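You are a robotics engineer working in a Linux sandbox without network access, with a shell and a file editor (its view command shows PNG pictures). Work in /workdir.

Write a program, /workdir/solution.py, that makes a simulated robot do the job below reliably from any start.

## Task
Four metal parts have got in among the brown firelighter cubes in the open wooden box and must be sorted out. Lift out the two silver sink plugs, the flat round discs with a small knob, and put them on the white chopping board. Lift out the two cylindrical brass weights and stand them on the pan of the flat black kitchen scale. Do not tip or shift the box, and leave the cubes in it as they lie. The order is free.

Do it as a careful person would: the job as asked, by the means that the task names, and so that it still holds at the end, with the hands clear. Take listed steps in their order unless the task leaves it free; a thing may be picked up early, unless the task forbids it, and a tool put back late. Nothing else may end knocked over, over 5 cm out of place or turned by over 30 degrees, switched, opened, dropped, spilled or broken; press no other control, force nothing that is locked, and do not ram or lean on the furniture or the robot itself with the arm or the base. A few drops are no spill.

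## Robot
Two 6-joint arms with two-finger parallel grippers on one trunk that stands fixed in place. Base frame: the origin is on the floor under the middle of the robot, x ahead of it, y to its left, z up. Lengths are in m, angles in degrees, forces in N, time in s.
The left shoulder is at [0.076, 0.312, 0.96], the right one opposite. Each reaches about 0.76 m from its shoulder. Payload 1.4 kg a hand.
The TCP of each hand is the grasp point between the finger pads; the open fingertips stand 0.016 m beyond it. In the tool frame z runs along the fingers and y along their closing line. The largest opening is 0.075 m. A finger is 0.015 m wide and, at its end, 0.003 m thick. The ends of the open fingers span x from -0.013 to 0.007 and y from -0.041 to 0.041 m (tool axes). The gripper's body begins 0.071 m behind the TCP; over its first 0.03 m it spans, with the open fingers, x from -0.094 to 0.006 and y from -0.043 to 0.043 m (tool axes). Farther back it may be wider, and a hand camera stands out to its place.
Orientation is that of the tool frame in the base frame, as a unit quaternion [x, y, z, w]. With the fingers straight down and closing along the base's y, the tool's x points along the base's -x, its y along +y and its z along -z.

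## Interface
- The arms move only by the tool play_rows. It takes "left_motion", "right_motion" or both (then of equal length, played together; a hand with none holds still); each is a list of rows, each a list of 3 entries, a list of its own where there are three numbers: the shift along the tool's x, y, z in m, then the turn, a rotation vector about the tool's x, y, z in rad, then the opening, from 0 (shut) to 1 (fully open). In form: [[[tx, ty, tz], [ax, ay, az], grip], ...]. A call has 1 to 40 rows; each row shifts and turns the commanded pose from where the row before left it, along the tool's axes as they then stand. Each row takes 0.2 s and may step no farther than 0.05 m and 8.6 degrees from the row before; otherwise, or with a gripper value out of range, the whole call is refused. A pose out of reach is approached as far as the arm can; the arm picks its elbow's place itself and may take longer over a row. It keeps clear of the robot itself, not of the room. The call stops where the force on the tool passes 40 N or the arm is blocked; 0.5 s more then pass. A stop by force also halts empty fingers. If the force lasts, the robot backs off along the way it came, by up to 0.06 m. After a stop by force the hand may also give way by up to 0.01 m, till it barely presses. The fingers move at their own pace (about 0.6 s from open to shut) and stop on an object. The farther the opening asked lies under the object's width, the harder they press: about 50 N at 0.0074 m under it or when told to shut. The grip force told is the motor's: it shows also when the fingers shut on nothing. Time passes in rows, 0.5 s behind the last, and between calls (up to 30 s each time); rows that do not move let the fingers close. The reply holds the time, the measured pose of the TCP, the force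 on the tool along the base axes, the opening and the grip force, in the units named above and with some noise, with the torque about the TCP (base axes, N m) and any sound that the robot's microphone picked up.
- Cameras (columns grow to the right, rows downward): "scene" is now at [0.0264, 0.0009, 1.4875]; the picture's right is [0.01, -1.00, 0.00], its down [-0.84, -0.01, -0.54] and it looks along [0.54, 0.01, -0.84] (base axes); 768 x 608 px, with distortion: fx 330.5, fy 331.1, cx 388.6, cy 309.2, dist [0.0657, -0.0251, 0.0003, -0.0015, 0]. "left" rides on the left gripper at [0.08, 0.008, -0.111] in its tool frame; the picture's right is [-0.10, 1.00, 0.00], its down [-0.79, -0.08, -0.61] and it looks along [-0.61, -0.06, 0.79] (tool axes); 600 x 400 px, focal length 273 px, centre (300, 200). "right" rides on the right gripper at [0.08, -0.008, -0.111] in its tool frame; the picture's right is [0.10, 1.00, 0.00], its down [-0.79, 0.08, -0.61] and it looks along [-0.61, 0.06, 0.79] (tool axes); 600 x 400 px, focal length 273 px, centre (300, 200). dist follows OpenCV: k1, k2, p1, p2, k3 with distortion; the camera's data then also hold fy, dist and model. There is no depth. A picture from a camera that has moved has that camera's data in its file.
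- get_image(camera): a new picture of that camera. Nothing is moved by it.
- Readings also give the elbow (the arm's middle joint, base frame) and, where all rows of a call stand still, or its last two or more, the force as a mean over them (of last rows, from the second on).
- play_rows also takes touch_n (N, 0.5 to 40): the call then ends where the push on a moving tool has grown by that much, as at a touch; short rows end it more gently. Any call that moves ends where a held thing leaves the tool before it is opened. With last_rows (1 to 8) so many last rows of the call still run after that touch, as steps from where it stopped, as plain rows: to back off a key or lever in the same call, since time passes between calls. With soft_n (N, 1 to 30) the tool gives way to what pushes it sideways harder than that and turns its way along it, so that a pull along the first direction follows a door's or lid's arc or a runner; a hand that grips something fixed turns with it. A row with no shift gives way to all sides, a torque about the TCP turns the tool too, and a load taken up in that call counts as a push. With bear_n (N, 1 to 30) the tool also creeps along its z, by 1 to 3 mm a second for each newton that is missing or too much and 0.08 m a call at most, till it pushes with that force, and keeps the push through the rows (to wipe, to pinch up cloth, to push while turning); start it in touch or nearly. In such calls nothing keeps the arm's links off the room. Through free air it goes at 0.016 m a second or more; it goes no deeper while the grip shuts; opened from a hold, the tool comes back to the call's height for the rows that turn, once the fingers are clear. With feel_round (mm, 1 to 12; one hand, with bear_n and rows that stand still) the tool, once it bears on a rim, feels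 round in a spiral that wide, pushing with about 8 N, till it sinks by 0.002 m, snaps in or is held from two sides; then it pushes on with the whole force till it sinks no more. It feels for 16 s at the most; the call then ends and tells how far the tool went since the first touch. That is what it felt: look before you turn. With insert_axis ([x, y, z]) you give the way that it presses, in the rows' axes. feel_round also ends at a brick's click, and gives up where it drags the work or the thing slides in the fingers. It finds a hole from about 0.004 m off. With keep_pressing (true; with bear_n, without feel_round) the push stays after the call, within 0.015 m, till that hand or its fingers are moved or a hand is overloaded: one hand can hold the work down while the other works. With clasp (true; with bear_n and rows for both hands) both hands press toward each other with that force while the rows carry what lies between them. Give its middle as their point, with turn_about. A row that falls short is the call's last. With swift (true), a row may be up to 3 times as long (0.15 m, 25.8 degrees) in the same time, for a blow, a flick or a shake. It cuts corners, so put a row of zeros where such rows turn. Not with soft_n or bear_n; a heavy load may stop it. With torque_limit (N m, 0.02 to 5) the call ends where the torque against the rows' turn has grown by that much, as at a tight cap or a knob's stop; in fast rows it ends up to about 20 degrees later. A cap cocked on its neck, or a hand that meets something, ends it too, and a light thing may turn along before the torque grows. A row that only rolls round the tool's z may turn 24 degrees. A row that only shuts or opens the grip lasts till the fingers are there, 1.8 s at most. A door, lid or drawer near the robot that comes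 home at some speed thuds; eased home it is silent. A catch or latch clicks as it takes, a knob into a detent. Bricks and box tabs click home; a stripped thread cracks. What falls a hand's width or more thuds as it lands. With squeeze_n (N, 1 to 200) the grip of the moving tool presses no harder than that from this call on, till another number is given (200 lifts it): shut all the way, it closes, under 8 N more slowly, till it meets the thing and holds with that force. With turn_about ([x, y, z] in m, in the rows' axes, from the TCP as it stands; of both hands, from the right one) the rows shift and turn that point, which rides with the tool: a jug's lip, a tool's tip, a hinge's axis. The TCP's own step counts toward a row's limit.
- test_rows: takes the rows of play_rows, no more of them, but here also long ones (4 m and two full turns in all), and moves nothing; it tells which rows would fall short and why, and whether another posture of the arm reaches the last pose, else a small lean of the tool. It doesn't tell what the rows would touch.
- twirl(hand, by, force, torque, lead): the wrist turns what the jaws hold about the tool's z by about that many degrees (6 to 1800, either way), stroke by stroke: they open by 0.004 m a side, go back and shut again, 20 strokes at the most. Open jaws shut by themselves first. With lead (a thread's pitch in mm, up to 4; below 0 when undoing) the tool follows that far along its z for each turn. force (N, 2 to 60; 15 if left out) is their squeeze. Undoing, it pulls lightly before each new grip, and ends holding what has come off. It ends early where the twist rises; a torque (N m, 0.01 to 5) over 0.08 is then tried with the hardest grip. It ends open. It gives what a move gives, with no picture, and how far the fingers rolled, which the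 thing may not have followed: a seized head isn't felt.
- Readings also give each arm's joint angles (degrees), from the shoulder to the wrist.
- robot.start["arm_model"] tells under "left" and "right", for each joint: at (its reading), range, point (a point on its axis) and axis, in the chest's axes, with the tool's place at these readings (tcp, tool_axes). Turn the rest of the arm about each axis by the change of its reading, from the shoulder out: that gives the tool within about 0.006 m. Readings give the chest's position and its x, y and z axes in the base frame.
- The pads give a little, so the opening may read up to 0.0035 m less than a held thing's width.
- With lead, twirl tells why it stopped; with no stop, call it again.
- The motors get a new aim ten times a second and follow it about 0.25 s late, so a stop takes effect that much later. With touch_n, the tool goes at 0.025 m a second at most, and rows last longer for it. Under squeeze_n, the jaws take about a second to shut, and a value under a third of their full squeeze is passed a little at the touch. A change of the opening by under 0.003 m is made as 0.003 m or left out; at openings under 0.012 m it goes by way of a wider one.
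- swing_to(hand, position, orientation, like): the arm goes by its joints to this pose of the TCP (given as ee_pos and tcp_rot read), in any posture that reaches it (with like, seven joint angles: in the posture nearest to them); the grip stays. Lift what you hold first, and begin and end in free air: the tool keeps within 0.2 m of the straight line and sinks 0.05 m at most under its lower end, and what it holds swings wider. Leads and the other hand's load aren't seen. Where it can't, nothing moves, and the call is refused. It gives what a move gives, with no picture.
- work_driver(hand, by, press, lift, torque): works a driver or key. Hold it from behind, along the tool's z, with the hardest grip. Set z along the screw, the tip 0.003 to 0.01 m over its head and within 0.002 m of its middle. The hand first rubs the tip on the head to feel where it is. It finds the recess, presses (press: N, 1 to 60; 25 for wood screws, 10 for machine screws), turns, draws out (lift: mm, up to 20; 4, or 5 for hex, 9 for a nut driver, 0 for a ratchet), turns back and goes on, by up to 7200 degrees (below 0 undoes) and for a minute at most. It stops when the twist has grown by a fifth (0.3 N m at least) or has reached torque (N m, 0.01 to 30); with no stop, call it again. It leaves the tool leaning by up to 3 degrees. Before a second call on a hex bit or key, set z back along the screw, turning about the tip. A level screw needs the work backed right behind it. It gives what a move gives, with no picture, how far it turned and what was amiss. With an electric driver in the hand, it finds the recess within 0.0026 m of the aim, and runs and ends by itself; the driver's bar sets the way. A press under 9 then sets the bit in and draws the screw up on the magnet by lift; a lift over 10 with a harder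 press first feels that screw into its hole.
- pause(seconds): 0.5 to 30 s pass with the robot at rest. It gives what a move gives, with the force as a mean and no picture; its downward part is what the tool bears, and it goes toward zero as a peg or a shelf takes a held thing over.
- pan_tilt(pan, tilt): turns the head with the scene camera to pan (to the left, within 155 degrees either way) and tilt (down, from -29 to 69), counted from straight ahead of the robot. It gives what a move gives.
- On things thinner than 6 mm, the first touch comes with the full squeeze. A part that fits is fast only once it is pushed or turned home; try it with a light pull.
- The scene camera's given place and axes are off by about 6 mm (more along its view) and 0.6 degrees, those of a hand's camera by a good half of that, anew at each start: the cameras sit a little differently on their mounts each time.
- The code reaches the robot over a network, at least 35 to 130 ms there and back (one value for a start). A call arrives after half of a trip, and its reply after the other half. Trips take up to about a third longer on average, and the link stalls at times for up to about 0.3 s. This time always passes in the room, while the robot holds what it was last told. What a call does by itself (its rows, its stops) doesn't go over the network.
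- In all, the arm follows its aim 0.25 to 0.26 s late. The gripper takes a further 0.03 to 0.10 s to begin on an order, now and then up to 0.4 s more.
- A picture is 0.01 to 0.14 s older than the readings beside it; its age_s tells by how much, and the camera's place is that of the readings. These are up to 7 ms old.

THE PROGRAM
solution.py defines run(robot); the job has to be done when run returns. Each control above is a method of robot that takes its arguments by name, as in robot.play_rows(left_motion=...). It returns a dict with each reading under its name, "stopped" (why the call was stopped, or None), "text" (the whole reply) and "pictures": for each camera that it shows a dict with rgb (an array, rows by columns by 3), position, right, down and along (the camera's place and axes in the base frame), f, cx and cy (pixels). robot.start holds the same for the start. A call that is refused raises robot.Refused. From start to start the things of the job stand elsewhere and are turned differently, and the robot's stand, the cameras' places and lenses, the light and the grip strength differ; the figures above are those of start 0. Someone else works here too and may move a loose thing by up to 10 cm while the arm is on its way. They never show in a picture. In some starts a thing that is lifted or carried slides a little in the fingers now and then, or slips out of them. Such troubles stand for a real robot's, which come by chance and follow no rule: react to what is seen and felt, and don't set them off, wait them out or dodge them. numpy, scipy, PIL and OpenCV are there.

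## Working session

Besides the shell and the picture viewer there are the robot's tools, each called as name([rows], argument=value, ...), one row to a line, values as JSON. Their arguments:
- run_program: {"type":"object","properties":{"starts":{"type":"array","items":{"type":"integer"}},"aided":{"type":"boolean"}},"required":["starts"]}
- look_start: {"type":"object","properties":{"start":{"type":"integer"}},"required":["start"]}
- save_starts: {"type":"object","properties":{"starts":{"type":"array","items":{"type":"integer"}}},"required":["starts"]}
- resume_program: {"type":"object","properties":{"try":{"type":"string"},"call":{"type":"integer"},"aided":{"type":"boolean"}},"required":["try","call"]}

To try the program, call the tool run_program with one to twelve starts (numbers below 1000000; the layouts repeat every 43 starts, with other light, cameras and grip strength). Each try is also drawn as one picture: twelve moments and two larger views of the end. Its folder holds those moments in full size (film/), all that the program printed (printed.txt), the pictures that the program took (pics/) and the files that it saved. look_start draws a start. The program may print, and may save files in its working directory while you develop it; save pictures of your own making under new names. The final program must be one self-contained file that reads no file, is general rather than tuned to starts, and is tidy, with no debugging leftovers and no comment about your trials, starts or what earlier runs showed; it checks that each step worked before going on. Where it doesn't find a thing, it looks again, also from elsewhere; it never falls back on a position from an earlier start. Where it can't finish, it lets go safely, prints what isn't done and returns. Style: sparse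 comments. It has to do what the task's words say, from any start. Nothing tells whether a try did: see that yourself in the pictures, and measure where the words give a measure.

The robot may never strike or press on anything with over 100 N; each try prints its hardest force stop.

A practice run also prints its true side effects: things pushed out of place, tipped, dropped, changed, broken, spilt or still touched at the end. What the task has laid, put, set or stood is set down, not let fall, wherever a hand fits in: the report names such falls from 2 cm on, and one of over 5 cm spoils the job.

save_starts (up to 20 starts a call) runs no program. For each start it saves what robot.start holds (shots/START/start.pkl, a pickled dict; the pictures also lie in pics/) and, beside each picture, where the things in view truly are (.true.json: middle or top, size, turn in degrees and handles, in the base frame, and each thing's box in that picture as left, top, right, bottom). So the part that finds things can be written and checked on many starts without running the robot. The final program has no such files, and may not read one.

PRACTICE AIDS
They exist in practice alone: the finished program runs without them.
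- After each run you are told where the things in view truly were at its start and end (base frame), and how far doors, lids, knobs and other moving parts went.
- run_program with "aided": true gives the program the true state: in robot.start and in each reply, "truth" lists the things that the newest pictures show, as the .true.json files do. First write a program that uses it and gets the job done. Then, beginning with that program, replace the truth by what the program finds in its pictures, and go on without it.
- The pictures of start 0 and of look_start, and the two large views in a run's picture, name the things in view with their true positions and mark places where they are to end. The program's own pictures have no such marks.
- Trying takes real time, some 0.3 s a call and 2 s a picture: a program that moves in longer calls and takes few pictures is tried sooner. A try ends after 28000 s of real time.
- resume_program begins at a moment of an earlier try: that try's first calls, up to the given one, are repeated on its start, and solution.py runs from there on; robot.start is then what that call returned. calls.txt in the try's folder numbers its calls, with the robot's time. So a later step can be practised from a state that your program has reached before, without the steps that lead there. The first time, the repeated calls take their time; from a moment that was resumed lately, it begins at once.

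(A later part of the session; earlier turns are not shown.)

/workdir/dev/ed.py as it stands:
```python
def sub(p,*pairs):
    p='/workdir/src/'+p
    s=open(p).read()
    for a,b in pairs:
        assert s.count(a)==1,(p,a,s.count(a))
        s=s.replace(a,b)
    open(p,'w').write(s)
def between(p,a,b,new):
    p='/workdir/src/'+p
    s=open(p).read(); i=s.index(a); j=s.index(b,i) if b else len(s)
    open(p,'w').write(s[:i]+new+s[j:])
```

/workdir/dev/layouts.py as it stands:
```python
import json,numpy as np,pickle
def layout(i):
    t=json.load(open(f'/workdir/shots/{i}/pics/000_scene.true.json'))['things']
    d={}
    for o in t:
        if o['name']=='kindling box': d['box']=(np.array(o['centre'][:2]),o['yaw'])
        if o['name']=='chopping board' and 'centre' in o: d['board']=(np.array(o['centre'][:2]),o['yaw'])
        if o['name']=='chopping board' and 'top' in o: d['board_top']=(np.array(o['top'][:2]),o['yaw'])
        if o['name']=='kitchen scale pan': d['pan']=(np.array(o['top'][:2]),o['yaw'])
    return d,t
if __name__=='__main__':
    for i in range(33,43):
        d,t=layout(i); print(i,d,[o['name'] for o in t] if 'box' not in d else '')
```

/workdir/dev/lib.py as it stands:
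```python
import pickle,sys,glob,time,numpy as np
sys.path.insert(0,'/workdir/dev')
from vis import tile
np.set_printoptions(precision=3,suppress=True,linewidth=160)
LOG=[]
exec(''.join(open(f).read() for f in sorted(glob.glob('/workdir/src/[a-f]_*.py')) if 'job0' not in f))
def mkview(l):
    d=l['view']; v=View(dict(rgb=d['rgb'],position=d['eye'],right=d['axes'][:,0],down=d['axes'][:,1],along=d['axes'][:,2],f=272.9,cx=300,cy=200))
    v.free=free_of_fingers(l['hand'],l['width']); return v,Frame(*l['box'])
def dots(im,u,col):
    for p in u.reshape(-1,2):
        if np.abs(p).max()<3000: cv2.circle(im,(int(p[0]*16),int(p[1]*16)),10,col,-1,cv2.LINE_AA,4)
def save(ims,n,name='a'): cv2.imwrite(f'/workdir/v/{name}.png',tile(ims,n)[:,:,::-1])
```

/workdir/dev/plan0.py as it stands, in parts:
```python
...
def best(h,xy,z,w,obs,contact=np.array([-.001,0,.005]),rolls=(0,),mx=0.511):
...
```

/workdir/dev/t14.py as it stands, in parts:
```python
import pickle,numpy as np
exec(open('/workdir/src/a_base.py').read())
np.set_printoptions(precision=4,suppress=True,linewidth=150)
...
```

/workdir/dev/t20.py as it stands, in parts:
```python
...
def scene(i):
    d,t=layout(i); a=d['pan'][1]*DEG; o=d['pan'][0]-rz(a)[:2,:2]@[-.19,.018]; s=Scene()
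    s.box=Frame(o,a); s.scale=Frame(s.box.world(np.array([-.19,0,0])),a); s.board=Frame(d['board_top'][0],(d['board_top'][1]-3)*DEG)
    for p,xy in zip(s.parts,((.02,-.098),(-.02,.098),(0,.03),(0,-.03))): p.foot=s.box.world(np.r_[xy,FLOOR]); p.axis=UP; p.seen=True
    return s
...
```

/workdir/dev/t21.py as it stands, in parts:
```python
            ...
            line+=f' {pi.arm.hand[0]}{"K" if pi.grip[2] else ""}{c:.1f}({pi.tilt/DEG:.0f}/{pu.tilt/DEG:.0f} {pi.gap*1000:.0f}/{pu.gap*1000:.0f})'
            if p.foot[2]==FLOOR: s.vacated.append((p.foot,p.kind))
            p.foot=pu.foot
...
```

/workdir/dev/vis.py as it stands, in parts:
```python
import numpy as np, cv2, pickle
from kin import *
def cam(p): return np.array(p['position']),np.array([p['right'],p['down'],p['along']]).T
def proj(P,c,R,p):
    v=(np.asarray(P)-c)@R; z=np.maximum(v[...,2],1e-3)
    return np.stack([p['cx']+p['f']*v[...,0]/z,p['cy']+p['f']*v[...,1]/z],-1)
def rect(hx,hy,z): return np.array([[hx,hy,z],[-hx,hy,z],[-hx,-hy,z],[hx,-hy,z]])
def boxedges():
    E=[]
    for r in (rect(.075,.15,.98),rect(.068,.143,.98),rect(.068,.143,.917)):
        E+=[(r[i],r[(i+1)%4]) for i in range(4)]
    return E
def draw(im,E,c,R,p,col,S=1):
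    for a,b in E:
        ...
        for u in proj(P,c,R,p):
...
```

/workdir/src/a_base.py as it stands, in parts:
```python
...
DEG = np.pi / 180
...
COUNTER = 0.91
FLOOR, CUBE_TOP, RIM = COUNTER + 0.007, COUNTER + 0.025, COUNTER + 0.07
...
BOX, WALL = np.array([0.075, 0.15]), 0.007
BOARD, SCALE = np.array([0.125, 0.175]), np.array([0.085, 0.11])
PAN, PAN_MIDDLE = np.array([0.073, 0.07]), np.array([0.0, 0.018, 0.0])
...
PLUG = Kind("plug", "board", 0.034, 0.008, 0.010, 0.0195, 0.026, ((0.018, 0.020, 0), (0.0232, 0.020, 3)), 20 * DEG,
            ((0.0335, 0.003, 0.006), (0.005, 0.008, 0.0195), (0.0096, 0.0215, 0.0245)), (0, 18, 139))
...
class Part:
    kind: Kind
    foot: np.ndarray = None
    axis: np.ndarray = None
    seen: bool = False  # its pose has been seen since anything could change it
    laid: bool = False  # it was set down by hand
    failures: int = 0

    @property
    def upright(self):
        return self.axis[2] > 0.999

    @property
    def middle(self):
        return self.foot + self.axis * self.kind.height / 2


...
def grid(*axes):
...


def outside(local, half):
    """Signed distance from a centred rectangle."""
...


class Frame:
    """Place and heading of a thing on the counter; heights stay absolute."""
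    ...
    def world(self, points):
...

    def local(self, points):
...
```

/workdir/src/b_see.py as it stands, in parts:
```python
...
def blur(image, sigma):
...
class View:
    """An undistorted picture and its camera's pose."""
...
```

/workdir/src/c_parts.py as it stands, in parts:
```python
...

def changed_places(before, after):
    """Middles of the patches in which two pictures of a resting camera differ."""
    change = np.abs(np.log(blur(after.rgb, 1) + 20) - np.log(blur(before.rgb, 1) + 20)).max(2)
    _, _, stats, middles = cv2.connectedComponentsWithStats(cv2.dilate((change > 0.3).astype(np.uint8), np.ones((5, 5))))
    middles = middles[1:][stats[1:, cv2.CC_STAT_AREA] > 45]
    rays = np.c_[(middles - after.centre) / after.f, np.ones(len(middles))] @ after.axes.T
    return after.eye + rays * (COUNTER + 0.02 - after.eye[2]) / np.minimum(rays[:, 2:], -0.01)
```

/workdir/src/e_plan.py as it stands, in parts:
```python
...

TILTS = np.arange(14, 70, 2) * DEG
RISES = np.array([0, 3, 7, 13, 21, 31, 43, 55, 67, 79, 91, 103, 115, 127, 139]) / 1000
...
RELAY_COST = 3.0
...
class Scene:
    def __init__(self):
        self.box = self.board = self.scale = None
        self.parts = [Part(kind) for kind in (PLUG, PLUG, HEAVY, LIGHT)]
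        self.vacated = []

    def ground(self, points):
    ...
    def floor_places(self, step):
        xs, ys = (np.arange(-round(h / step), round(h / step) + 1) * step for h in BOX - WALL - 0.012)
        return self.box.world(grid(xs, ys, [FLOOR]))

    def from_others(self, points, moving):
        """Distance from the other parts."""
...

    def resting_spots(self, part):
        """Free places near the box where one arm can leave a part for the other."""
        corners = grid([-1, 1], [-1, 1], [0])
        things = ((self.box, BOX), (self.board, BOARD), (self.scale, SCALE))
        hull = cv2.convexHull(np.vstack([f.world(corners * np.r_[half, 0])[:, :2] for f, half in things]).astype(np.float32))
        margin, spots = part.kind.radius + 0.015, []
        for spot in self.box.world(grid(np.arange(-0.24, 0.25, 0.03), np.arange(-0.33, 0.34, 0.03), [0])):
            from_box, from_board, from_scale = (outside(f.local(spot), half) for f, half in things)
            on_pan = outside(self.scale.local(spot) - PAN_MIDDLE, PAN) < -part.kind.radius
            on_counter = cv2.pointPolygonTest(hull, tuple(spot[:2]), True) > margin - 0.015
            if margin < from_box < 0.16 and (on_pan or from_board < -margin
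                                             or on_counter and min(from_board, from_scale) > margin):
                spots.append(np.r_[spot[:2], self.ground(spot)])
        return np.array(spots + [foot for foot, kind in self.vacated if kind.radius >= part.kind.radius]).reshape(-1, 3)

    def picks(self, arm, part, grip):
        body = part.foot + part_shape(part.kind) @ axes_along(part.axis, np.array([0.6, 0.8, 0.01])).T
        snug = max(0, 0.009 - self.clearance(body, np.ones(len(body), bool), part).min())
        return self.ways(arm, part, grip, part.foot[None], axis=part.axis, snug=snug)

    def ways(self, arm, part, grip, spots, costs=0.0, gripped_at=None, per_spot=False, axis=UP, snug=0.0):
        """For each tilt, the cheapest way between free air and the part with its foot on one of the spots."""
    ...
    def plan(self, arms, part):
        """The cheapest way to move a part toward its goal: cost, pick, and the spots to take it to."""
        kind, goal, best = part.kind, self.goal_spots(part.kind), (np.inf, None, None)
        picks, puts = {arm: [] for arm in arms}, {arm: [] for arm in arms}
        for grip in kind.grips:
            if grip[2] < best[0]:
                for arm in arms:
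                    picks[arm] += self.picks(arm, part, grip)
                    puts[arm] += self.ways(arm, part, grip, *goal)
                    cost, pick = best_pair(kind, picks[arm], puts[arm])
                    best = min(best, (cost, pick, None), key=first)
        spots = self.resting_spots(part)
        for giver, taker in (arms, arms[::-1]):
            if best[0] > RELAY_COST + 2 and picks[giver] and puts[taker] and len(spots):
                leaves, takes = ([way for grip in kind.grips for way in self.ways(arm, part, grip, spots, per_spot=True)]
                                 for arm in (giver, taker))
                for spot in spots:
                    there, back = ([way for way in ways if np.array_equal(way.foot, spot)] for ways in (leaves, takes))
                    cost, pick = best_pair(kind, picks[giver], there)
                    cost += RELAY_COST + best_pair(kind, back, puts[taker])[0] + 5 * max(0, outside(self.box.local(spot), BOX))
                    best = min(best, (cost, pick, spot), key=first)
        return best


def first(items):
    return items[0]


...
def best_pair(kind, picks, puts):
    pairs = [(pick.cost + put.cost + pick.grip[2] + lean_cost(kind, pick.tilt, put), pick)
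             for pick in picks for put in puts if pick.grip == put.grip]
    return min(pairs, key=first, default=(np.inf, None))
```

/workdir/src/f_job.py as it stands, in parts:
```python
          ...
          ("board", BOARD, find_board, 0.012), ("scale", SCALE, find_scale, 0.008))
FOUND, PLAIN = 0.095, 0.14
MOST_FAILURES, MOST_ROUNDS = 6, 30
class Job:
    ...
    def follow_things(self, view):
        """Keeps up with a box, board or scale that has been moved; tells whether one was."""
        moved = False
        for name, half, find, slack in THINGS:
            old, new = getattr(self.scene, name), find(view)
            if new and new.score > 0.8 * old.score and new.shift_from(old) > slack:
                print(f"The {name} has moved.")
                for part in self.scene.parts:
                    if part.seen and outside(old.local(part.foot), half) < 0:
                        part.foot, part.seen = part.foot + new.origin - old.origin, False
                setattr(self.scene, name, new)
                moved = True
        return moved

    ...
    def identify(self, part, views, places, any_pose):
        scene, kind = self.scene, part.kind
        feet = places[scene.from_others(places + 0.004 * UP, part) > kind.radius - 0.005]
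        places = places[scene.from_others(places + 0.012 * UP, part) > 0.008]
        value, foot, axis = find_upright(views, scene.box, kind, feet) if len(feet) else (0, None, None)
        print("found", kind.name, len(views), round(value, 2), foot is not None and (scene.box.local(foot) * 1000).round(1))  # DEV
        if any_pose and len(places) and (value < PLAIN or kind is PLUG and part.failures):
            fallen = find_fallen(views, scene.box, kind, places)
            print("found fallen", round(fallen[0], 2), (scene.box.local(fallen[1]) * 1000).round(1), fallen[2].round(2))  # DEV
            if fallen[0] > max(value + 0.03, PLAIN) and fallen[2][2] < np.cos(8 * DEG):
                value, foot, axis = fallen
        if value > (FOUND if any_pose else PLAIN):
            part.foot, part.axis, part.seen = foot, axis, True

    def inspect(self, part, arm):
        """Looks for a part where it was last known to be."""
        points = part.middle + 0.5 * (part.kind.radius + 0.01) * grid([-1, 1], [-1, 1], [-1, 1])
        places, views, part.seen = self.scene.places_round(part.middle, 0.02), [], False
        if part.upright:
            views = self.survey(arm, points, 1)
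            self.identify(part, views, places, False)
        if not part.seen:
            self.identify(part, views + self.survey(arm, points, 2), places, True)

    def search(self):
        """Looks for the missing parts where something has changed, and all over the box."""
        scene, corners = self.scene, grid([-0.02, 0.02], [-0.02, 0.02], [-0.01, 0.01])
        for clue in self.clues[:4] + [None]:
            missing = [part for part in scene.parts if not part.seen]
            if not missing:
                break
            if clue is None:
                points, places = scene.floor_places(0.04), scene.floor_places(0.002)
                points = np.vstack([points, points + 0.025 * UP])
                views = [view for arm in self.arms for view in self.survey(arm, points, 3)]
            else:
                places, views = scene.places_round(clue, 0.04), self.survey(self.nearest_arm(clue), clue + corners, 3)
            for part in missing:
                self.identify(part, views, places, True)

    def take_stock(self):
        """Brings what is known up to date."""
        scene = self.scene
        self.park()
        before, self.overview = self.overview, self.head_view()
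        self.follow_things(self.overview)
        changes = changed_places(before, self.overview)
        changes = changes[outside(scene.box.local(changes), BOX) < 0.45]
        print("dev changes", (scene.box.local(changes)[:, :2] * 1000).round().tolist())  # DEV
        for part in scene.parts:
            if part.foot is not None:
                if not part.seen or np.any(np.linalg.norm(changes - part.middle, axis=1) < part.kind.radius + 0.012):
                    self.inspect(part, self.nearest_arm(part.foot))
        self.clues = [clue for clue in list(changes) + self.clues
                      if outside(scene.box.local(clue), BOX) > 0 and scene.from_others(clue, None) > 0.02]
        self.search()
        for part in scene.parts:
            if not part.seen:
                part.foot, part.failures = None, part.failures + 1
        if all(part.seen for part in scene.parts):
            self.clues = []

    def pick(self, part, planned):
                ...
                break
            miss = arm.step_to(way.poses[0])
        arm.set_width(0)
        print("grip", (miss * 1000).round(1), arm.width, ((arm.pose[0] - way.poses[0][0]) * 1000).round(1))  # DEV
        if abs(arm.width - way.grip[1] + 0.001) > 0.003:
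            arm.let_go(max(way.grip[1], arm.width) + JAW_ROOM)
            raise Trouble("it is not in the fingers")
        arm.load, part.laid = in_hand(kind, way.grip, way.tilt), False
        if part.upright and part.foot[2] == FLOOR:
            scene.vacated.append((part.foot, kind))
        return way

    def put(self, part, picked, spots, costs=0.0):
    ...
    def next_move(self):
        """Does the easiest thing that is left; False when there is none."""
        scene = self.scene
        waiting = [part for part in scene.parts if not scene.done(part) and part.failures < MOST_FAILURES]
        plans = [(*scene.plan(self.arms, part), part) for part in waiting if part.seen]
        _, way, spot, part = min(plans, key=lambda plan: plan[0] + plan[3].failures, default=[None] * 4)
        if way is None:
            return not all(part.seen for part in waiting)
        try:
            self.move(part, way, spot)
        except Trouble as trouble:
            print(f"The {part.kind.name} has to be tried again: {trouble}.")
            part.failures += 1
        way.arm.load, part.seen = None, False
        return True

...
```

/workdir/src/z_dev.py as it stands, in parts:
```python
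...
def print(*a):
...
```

View /workdir/v/a.png

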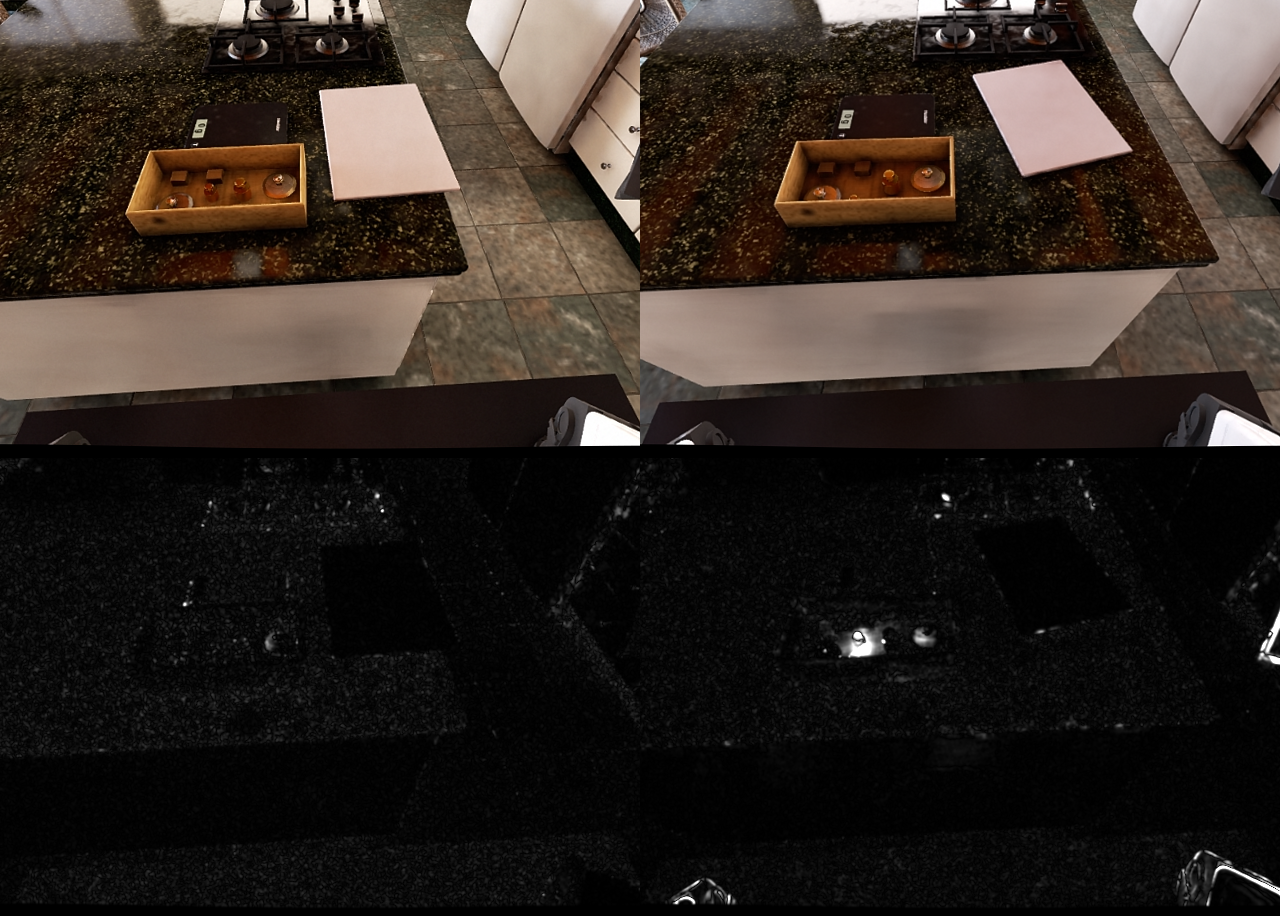

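```bash
cd /workdir/dev; cat > t29.py <<'E'
from lib import *
import lib
lib.print=lambda *a:None
def hv(l):
    d=l['view']; return View(dict(rgb=d['rgb'],position=d['eye'],right=d['axes'][:,0],down=d['axes'][:,1],along=d['axes'][:,2],f=d['f'],cx=d['centre'][0],cy=d['centre'][1]))
def peaks(a,b,sig):
    ch=np.abs(np.log(blur(b.rgb,1)+20)-np.log(blur(a.rgb,1)+20)).max(2)
    ch=blur(np.minimum(ch,0.6),sig)
    v,u=np.nonzero((ch==cv2.dilate(ch,np.ones((15,15))))&(ch>0.12))
    rays=np.c_[(np.c_[u,v]-b.centre)/b.f,np.ones(len(u))]@b.axes.T
    return b.eye+rays*(COUNTER+0.02-b.eye[2])/np.minimum(rays[:,2:],-0.01),ch[v,u]
for d in sorted(glob.glob('/workdir/runs/021_*')):
    L=pickle.load(open(d+'/log.pkl','rb'))['looks']
    S=[(i,l) for i,l in enumerate(L) if l['hand']=='scene'][1:]
    prev=[]
    for (i,a),(j,b) in zip(S,S[1:]):
        if j+1>=len(L) or L[j+1]['hand']!='drop': continue
        box=Frame(*b['box']); P,V=peaks(hv(a),hv(b),2.5)
        T=[(t['name'][:3],np.array(t['centre'])) for t in L[j+1]['truth'] if 'plug' in t['name'] or 'weight' in t['name']]
        new=[t for t in T if outside(box.local(t[1]),BOX)>0 and all(np.linalg.norm(t[1]-p[1])>0.01 for p in prev)]; prev=T
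        ok=(outside(box.local(P),BOX)>0.0)&(outside(box.local(P),BOX)<0.3); P,V=P[ok],V[ok]
        s=''
        for n,c in new:
            dd=np.linalg.norm((P-c)[:,:2],axis=1); near=dd<0.05
            s+=f' {n} {V[near].max():.2f}@{dd[near][V[near].argmax()]*1000:.0f}' if near.any() else f' {n} none{(box.local(c)*1000).round()}'
            P,V=P[~near],V[~near]
        k=np.argsort(-V)[:2]
        print(d[-2:],j,s,'| other',[(round(float(V[q]),2),*(box.local(P[q])[:2]*1000).round().astype(int).tolist()) for q in k])
E
python t29.py
```

```text
13 11  two 0.58@8 | other [(0.6, 131, -212), (0.58, -47, 418)]
13 22  plu 0.60@9 | other [(0.28, -49, 429), (0.18, 261, -107)]
13 33  hun 0.16@39 | other [(0.36, -52, 423), (0.2, 124, -111)]
13 44  plu 0.60@11 plu 0.60@21 | other [(0.55, -6, -283), (0.32, -66, 428)]
14 11  | other []
14 22  plu 0.60@8 | other [(0.16, -322, 256)]
14 33  plu 0.60@22 | other [(0.14, 82, -206)]
14 44  | other []
15 11  plu 0.60@35 | other []
15 22  | other [(0.58, 97, -22)]
15 33  two 0.54@49 | other [(0.35, -85, -50), (0.22, -124, -122)]
15 44  hun 0.54@24 | other [(0.54, 164, -193), (0.14, -369, 192)]
16 11  plu 0.60@30 | other [(0.58, 27, 441)]
16 22  | other [(0.14, 184, 108), (0.14, 119, -111)]
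16 33  hun 0.58@14 | other [(0.28, 174, 89)]
16 44  plu 0.60@36 | other []
17 11  | other [(0.27, -184, 415)]
17 22  | other []
17 33  | other [(0.29, -184, 413)]
17 44  plu 0.60@24 | other []
20 11  | other [(0.53, -58, 389), (0.5, -59, 427)]
20 22  hun none[ 89.  -2. 928.] | other [(0.44, -247, 386), (0.14, 120, 162)]
20 33  plu 0.60@10 | other [(0.59, 139, -175), (0.32, -271, 359)]
20 44  plu 0.60@19 hun none[ 89.  -2. 928.] | other [(0.43, -260, 367), (0.29, -61, 419)]
21 11  | other []
21 22  hun 0.55@8 | other [(0.2, 169, 87), (0.14, -354, 175)]
21 33  two 0.47@40 | other [(0.58, -88, 6), (0.58, -89, -119)]
23 11  plu 0.60@21 | other [(0.56, -93, 424), (0.53, -91, 379)]
23 22  two 0.24@41 | other [(0.24, 129, -121), (0.2, 175, 85)]
23 33  | other [(0.32, -111, 423)]
23 44  plu 0.60@21 | other [(0.34, -96, 409), (0.31, -102, 430)]
```

```bash
cd /workdir/dev; cat > t30.py <<'E'
from t20 import *
for i in map(int,sys.argv[1:]):
    s=scene(i); print('layout',i,s.box.origin[:2].round(2),round(s.box.yaw/DEG))
    for k in (3,2,1):
        p=s.parts[k]
        for o in s.parts: o.seen=o is p
        lim=68-p.kind.radius*1000-3
        for y in (-80,0,80):
            line=f'{p.kind.name[:5]} y{y:4d}'
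            for x in (lim,lim-7,lim-14,lim-21,lim-28,-lim+7,-lim):
                p.foot=s.box.world(np.array([x/1000,y/1000,FLOOR])); best=None
                for a in arms:
                    for gi,g in enumerate(p.kind.grips):
                        for w in s.picks(a,p,g):
                            if best is None or w.cost+g[2]<best[0]: best=(w.cost+g[2],a.hand[0],gi,w.tilt/DEG,w.gap*1000)
                line+=f' |{x:3.0f} '+('     ---      ' if best is None else '%4.1f %s%d %2.0f %4.1f'%best)
            print(line,flush=True)
E
python t30.py 8 > /tmp/o1 & python t30.py 1 >/tmp/o2; wait; cat /tmp/o1 /tmp/o2; python - <<'E'
from t20 import *
for i in range(43):
    s=scene(i); print(i,s.box.origin[:2].round(2),round(s.box.yaw/DEG),s.board.origin[:2].round(2),end=' | ' if i%3<2 else '\n')
E
```

```text
layout 8 [0.49 0.15] 180
small y -80 | 53      ---       | 46  5.8 l2 14  7.0 | 39  1.1 l0 14  7.9 | 32  0.0 l0 14 14.9 | 25  0.0 l0 14 16.5 |-46  2.2 l1 34  8.8 |-53  6.2 l2 42  6.8
small y   0 | 53      ---       | 46  6.1 l2 14  6.9 | 39  1.7 l0 14  7.4 | 32  0.1 l0 14 13.1 | 25  0.1 l0 14 15.0 |-46  2.5 l1 34  8.4 |-53  6.5 l2 42  6.5
small y  80 | 53 14.4 l2 14  1.6 | 46  5.8 l2 14  7.6 | 39  1.2 l0 14  8.4 | 32  0.3 l0 14 12.2 | 25  0.1 l0 16 12.3 |-46  2.7 l1 34  8.3 |-53  6.7 l2 42  6.5
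large y -80 | 50  7.6 l2 14  5.4 | 42  3.2 l1 14  7.1 | 36  0.0 l0 14 11.7 | 28  0.0 l0 14 12.9 | 22  0.0 l0 14 16.5 |-42  0.4 l0 32  9.4 |-50  2.6 l1 36  8.2
large y   0 | 50  7.8 l2 14  5.3 | 42  3.8 l1 14  6.7 | 36  0.2 l0 14 10.9 | 28  0.1 l0 14 11.2 | 22  0.0 l0 16 11.4 |-42  0.7 l0 32  9.0 |-50  2.9 l1 36  7.8
large y  80 | 50  7.3 l2 14  6.0 | 42  3.1 l1 14  7.7 | 36  0.4 l0 14 11.9 | 28  0.2 l0 14 10.4 | 22  0.1 l0 16 10.7 |-42  0.8 l0 32  8.9 |-50  3.1 l1 36  7.7
plug y -80 | 31  0.4 l0 14  9.3 | 24  0.1 l0 14 10.8 | 17  0.0 l0 14 17.5 | 10  0.0 l0 14 22.4 |  3  0.0 l0 16 21.8 |-24  0.1 l0 20 10.9 |-31  0.3 l0 24  9.7
plug y   0 | 31  0.3 l0 14  9.6 | 24  0.1 l0 16 10.8 | 17  0.0 l0 16 17.5 | 10  0.0 l0 18 22.9 |  3  0.0 l0 18 26.4 |-24  0.1 l0 20 10.7 |-31  0.3 l0 26  9.5
plug y  80 | 31  0.3 l0 14  9.8 | 24  0.1 l0 16 10.4 | 17  0.1 l0 20 10.8 | 10  0.1 l0 20 17.2 |  3  0.1 l0 22 21.7 |-24  0.1 l0 26 10.6 |-31  0.4 l0 28  9.4
layout 1 [0.4  0.13] -180
small y -80 | 53      ---       | 46  5.4 l2 14  7.6 | 39  0.6 l0 14  9.0 | 32  0.1 l0 14 10.8 | 25  0.0 l0 14 13.0 |-46  2.8 l1 34  7.9 |-53  6.7 l2 44  6.4
small y   0 | 53      ---       | 46  6.0 l2 14  7.2 | 39  1.6 l0 14  7.6 | 32  0.2 l0 14 13.0 | 25  0.1 l0 14 10.5 |-46  2.4 l1 34  8.8 |-53  6.5 l2 42  6.7
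small y  80 | 53 14.6 l2 14  1.5 | 46  5.6 l2 14  7.9 | 39  0.9 l0 14  9.1 | 32  0.3 l0 14 11.6 | 25  0.2 l0 14 13.8 |-46  2.6 l1 34  8.6 |-53  6.5 l2 42  6.8
large y -80 | 50  7.0 l2 14  5.9 | 42  2.6 l1 14  8.1 | 36  0.1 l0 14 12.9 | 28  0.0 l0 14 14.1 | 22  0.0 l0 14 15.6 |-42  0.9 l0 32  8.5 |-50  3.4 l1 36  7.1
large y   0 | 50  7.5 l2 14  5.7 | 42  3.6 l1 14  7.0 | 36  0.3 l0 14 11.1 | 28  0.1 l0 14 11.2 | 22  0.0 l0 14 13.3 |-42  0.6 l0 32  9.6 |-50  2.8 l1 36  8.1
large y  80 | 50  7.2 l2 14  6.1 | 42  2.7 l1 14  8.6 | 36  0.5 l0 14 12.7 | 28  0.3 l0 14 15.1 | 22  0.1 l0 14 12.1 |-42  0.8 l0 32  9.2 |-50  3.0 l1 36  8.1
plug y -80 | 31  0.4 l0 14  9.1 | 24  0.0 l0 14 11.0 | 17  0.0 l0 14 18.1 | 10  0.0 l0 14 21.3 |  3  0.0 l0 14 21.3 |-24  0.0 l0 18 10.8 |-31  0.3 l0 24  9.7
plug y   0 | 31  0.3 l0 14  9.6 | 24  0.1 l0 14 10.5 | 17  0.0 l0 14 16.5 | 10  0.0 l0 14 23.3 |  3  0.0 l0 14 27.4 |-24  0.1 l0 20 10.9 |-31  0.3 l0 24  9.7
plug y  80 | 31  0.5 l0 14  9.4 | 24  0.2 l0 14 10.3 | 17  0.0 l0 14 13.0 | 10  0.0 l0 14 19.7 |  3  0.0 l0 14 26.3 |-24  0.1 l0 20 10.8 |-31  0.3 r0 28  9.7
0 [0.49 0.17] 180 [ 0.68 -0.15] | 1 [0.4  0.13] -180 [ 0.49 -0.22] | 2 [0.49 0.2 ] -180 [ 0.7  -0.12]
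3 [0.49 0.17] 180 [ 0.68 -0.26] | 4 [0.49 0.13] 180 [ 0.72 -0.27] | 5 [0.49 0.15] -180 [ 0.7  -0.18]
6 [0.54 0.11] -180 [ 0.68 -0.18] | 7 [ 0.49 -0.01] 180 [ 0.72 -0.32] | 8 [0.49 0.15] 180 [ 0.71 -0.22]
9 [ 0.54 -0.07] -180 [ 0.72 -0.38] | 10 [0.49 0.17] 180 [ 0.65 -0.15] | 11 [ 0.48 -0.02] -180 [ 0.66 -0.34]
12 [0.7  0.01] 135 [ 0.58 -0.31] | 13 [0.49 0.2 ] 180 [ 0.61 -0.18] | 14 [0.43 0.08] 180 [ 0.71 -0.23]
15 [0.49 0.13] -180 [ 0.66 -0.22] | 16 [0.42 0.13] -180 [ 0.5  -0.24] | 17 [0.49 0.14] -180 [ 0.75 -0.21]
18 [0.54 0.02] 180 [ 0.71 -0.29] | 19 [0.7 0. ] 135 [ 0.55 -0.31] | 20 [0.49 0.18] -180 [ 0.69 -0.18]
21 [0.48 0.13] 180 [ 0.64 -0.16] | 22 [0.64 0.11] 135 [ 0.6  -0.34] | 23 [0.54 0.21] 180 [ 0.72 -0.1 ]
24 [0.49 0.16] -180 [ 0.62 -0.18] | 25 [0.61 0.05] 135 [ 0.5  -0.28] | 26 [0.53 0.03] 180 [ 0.72 -0.28]
27 [0.39 0.13] -180 [ 0.68 -0.21] | 28 [0.54 0.18] 180 [ 0.62 -0.17] | 29 [0.52 0.23] 180 [ 0.63 -0.14]
30 [0.49 0.14] -180 [ 0.63 -0.25] | 31 [0.49 0.14] 180 [ 0.61 -0.17] | 32 [0.41 0.08] 180 [ 0.59 -0.28]
33 [0.49 0.11] -180 [ 0.69 -0.23] | 34 [0.68 0.07] 135 [ 0.56 -0.3 ] | 35 [0.49 0.07] 180 [ 0.68 -0.24]
36 [0.41 0.13] -180 [ 0.71 -0.22] | 37 [0.41 0.13] -180 [ 0.71 -0.21] | 38 [0.47 0.08] -180 [ 0.66 -0.24]
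39 [0.49 0.21] -180 [ 0.72 -0.17] | 40 [0.43 0.08] 180 [ 0.6  -0.26] | 41 [0.49 0.17] 180 [ 0.74 -0.18]
42 [ 0.54 -0.07] 180 [ 0.73 -0.38] | 
```

```bash
cd /workdir/dev; python - <<'E'
from ed import *
between('c_parts.py','def changed_places',None,'''def changed_places(before, after):
    """Places on the counter where two pictures of a resting camera differ most."""
    change = np.abs(np.log(blur(after.rgb, 1) + 20) - np.log(blur(before.rgb, 1) + 20)).max(2)
    _, _, _, middles = cv2.connectedComponentsWithStats((blur(np.minimum(change, 0.6), 2.5) > 0.38).astype(np.uint8))
    rays = np.c_[(middles[1:] - after.centre) / after.f, np.ones(len(middles) - 1)] @ after.axes.T
    return after.eye + rays * (COUNTER + 0.02 - after.eye[2]) / np.minimum(rays[:, 2:], -0.01)


''')
sub('a_base.py',("    seen: bool = False  # its pose has been seen since anything could change it","    seen: float = 0.0  # how plainly it showed; 0 once it may have moved"))
sub('e_plan.py',("TILTS = np.arange(14, 70, 2)","TILTS = np.arange(2, 70, 2)"),
("        self.vacated = []\n","        self.stands = []\n"))
between('e_plan.py','    def resting_spots','    def picks','''    def inside_work_area(self, point):
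        """How far a point lies inside the outline round box, board and scale."""
        corners = [frame.world(grid([-1, 1], [-1, 1], [0]) * np.r_[half, 0])[:, :2]
                   for frame, half in ((self.box, BOX), (self.board, BOARD), (self.scale, SCALE))]
        return cv2.pointPolygonTest(cv2.convexHull(np.vstack(corners).astype(np.float32)), tuple(point[:2]), True)

    def resting_spots(self, part):
        """Free places near the box where a part can be left for a new grip."""
        radius = part.kind.radius
        spots = [foot for foot, kind in self.stands if kind.radius >= radius]
        for spot in self.box.world(grid(np.arange(-0.24, 0.25, 0.03), np.arange(-0.33, 0.34, 0.03), [0])):
            from_box, from_board, from_scale = (outside(frame.local(spot), half) - radius for frame, half in
                                                ((self.box, BOX), (self.board, BOARD), (self.scale, SCALE)))
            on_pan = outside(self.scale.local(spot) - PAN_MIDDLE, PAN) < -radius
            on_board = from_board < -2 * radius - 0.015
            on_counter = self.inside_work_area(spot) > radius and min(from_board, from_scale) > 0.015
            if 0.015 < from_box < 0.14 and (on_pan or on_board or on_counter):
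                spots.append(np.r_[spot[:2], self.ground(spot)])
        return np.array(spots).reshape(-1, 3)

''')
between('e_plan.py','        spots = self.resting_spots(part)\n','def first','''        spots = self.resting_spots(part)
        if best[0] > RELAY_COST + 2 and any(picks.values()) and any(puts.values()) and len(spots):
            stops = [way for arm in arms if picks[arm] or puts[arm] for grip in kind.grips
                     for way in self.ways(arm, part, grip, spots, per_spot=True)]
            for spot in spots:
                there = [way for way in stops if np.array_equal(way.foot, spot)]
                cost, pick = best_pair(kind, sum(picks.values(), []), there)
                cost += best_pair(kind, there, sum(puts.values(), []))[0]
                best = min(best, (cost + RELAY_COST + 5 * max(0, outside(self.box.local(spot), BOX)), pick, spot), key=first)
        return best


''')
sub('e_plan.py',("for pick in picks for put in puts if pick.grip == put.grip]","for pick in picks for put in puts if pick.arm is put.arm and pick.grip == put.grip]"),
("picks, puts = {arm: [] for arm in arms}, {arm: [] for arm in arms}","picks, puts = [], []"),
('''                    picks[arm] += self.picks(arm, part, grip)
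                    puts[arm] += self.ways(arm, part, grip, *goal)
                    cost, pick = best_pair(kind, picks[arm], puts[arm])
                    best = min(best, (cost, pick, None), key=first)
''','''                    picks += self.picks(arm, part, grip)
                    puts += self.ways(arm, part, grip, *goal)
                best = (*best_pair(kind, picks, puts), None)
'''),
("any(picks.values()) and any(puts.values()) and len(spots)","picks and puts and len(spots)"),
("for arm in arms if picks[arm] or puts[arm] for grip in kind.grips","for arm in {way.arm for way in picks + puts} for grip in kind.grips"),
("sum(picks.values(), [])","picks"),("sum(puts.values(), [])","puts"),
("    return min(pairs, key=first, default=(np.inf, None))","    return min([(np.inf, None)] + pairs, key=first)"))
sub('f_job.py',("FOUND, PLAIN = 0.095, 0.14","FOUND, PLAIN, CERTAIN = 0.095, 0.125, 0.18"),
("part.foot + new.origin - old.origin, False","part.foot + new.origin - old.origin, 0"),
('''        if value > (FOUND if any_pose else PLAIN):
            part.foot, part.axis, part.seen = foot, axis, True
''','''        if value > max(part.seen, FOUND if any_pose else PLAIN):
            part.foot, part.axis, part.seen = foot, axis, value
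            if part.upright and foot[2] == FLOOR and all(np.linalg.norm(foot - other) > 0.01 for other, _ in scene.stands):
                scene.stands.append((foot, kind))
'''),
("(value < PLAIN or kind is PLUG and part.failures)","value < CERTAIN"),
("max(value + 0.03, PLAIN)","max(value + 0.03, PLAIN)"),
("[], False\n        if part.upright","[], 0\n        if part.upright"),
('''        for clue in self.clues[:4] + [None]:
            missing = [part for part in scene.parts if not part.seen]
            if not missing:
                break
''','''        missing = [part for part in scene.parts if not part.seen]
        for clue in self.clues[:4] + [None]:
            if all(part.seen > CERTAIN for part in missing):
                break
'''),
("        changes = changes[outside(scene.box.local(changes), BOX) < 0.45]\n",""),
('''        print("dev changes", (scene.box.local(changes)[:, :2] * 1000).round().tolist())  # DEV
''','''        print("dev changes", [(scene.box.local(c)[:2] * 1000).round().tolist() for c in changes if scene.inside_work_area(c) > -0.1])  # DEV
'''),
('''        self.clues = [clue for clue in list(changes) + self.clues
                      if outside(scene.box.local(clue), BOX) > 0 and scene.from_others(clue, None) > 0.02]
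''','''        self.clues = [clue for clue in list(changes) + self.clues if scene.inside_work_area(clue) > -0.1
                      and outside(scene.box.local(clue), BOX) > 0 and scene.from_others(clue, None) > 0.02]
'''),
('''        if part.upright and part.foot[2] == FLOOR:
            scene.vacated.append((part.foot, kind))
''',''),
("way.arm.load, part.seen = None, False","way.arm.load, part.seen = None, 0"))
E
sed -i 's/if p.foot\[2\]==FLOOR: s.vacated.append((p.foot,p.kind))/pass/' t21.py; sed -i 's/^    return s$/    s.stands=[(p.foot,p.kind) for p in s.parts]\n    return s/' t20.py; sed -i 's/{"K" if pi.grip\[2\] else ""}/{p.kind.grips.index(pi.grip)}:/' t21.py
python t21.py 0 6 > /tmp/o1 & python t21.py 22 >/tmp/o2; wait; cat /tmp/o1 /tmp/o2;  sed -i 's/for y in (-80,0,80)/for y in (0,)/' t30.py; python t30.py 8 6;  ../src/mk.sh
```

```text
 0 |p2 l0:1.2(42/48 11/17) |p1 l0:6.4(24/24 12/11)[-2 10] r0:3.1(44/44 8/35) |H l0:0.6(40/40 12/20) |L l0:0.6(40/42 11/13) 21.8
 6 |p2 r0:1.8(48/46 10/30) |p1 l0:5.9(24/32 11/10)[-2 10] r0:1.8(48/46 10/35) |H l1:3.2(48/52 10/12) |L l2:5.6(54/56 11/11) 31.9
22 |p2 l0:4.4(42/42 11/17)[-3 21] r0:0.2(24/24 27/43) |p1 --- |H l0:7.9(38/38 13/17)[ 0 21] r1:4.0(54/60 12/13) |L l1:15.8(44/44 9/17)[-3 21] r2:9.1(58/66 12/9) 90.7
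layout 8 [0.49 0.15] 180
small y   0 | 53  4.9 l0  2  4.9 | 46  0.7 l0  4  9.8 | 39  0.2 l0  8 11.8 | 32  0.1 l0 10 11.7 | 25  0.0 l0 12 12.3 |-46  2.5 l1 34  8.4 |-53  6.5 l2 42  6.5
large y   0 | 50  1.7 l0  2  8.1 | 42  0.4 l0  6  9.7 | 36  0.1 l0 12 11.6 | 28  0.1 l0 14 11.2 | 22  0.0 l0 16 11.4 |-42  0.7 l0 32  9.0 |-50  2.9 l1 36  7.8
plug y   0 | 31  0.3 l0 14  9.6 | 24  0.1 l0 16 10.8 | 17  0.0 l0 16 17.5 | 10  0.0 l0 18 22.9 |  3  0.0 l0 18 26.4 |-24  0.1 l0 20 10.7 |-31  0.3 l0 26  9.5
layout 6 [0.54 0.11] -180
small y   0 | 53 12.9 l2 12  2.6 | 46  3.8 l0 10  6.0 | 39  0.8 l0 12 10.7 | 32  0.3 l0 18 11.4 | 25  0.2 l0 16 11.8 |-46  3.0 l1 34  7.7 |-53  7.2 l2 42  5.9
large y   0 | 50  7.4 l2 14  6.2 | 42  1.9 l0 12  7.7 | 36  0.3 l0 16 10.5 | 28  0.2 l0 18 11.4 | 22  0.1 l0 20 11.0 |-42  1.2 l0 32  8.2 |-50  3.7 l1 36  6.9
plug y   0 | 31  0.6 l0 14  9.5 | 24  0.1 l0 20 10.7 | 17  0.1 l0 22 11.6 | 10  0.1 l0 26 13.9 |  3  0.1 l0 26 20.1 |-24  0.2 l0 30 10.8 |-31  0.4 l0 32  9.5
```

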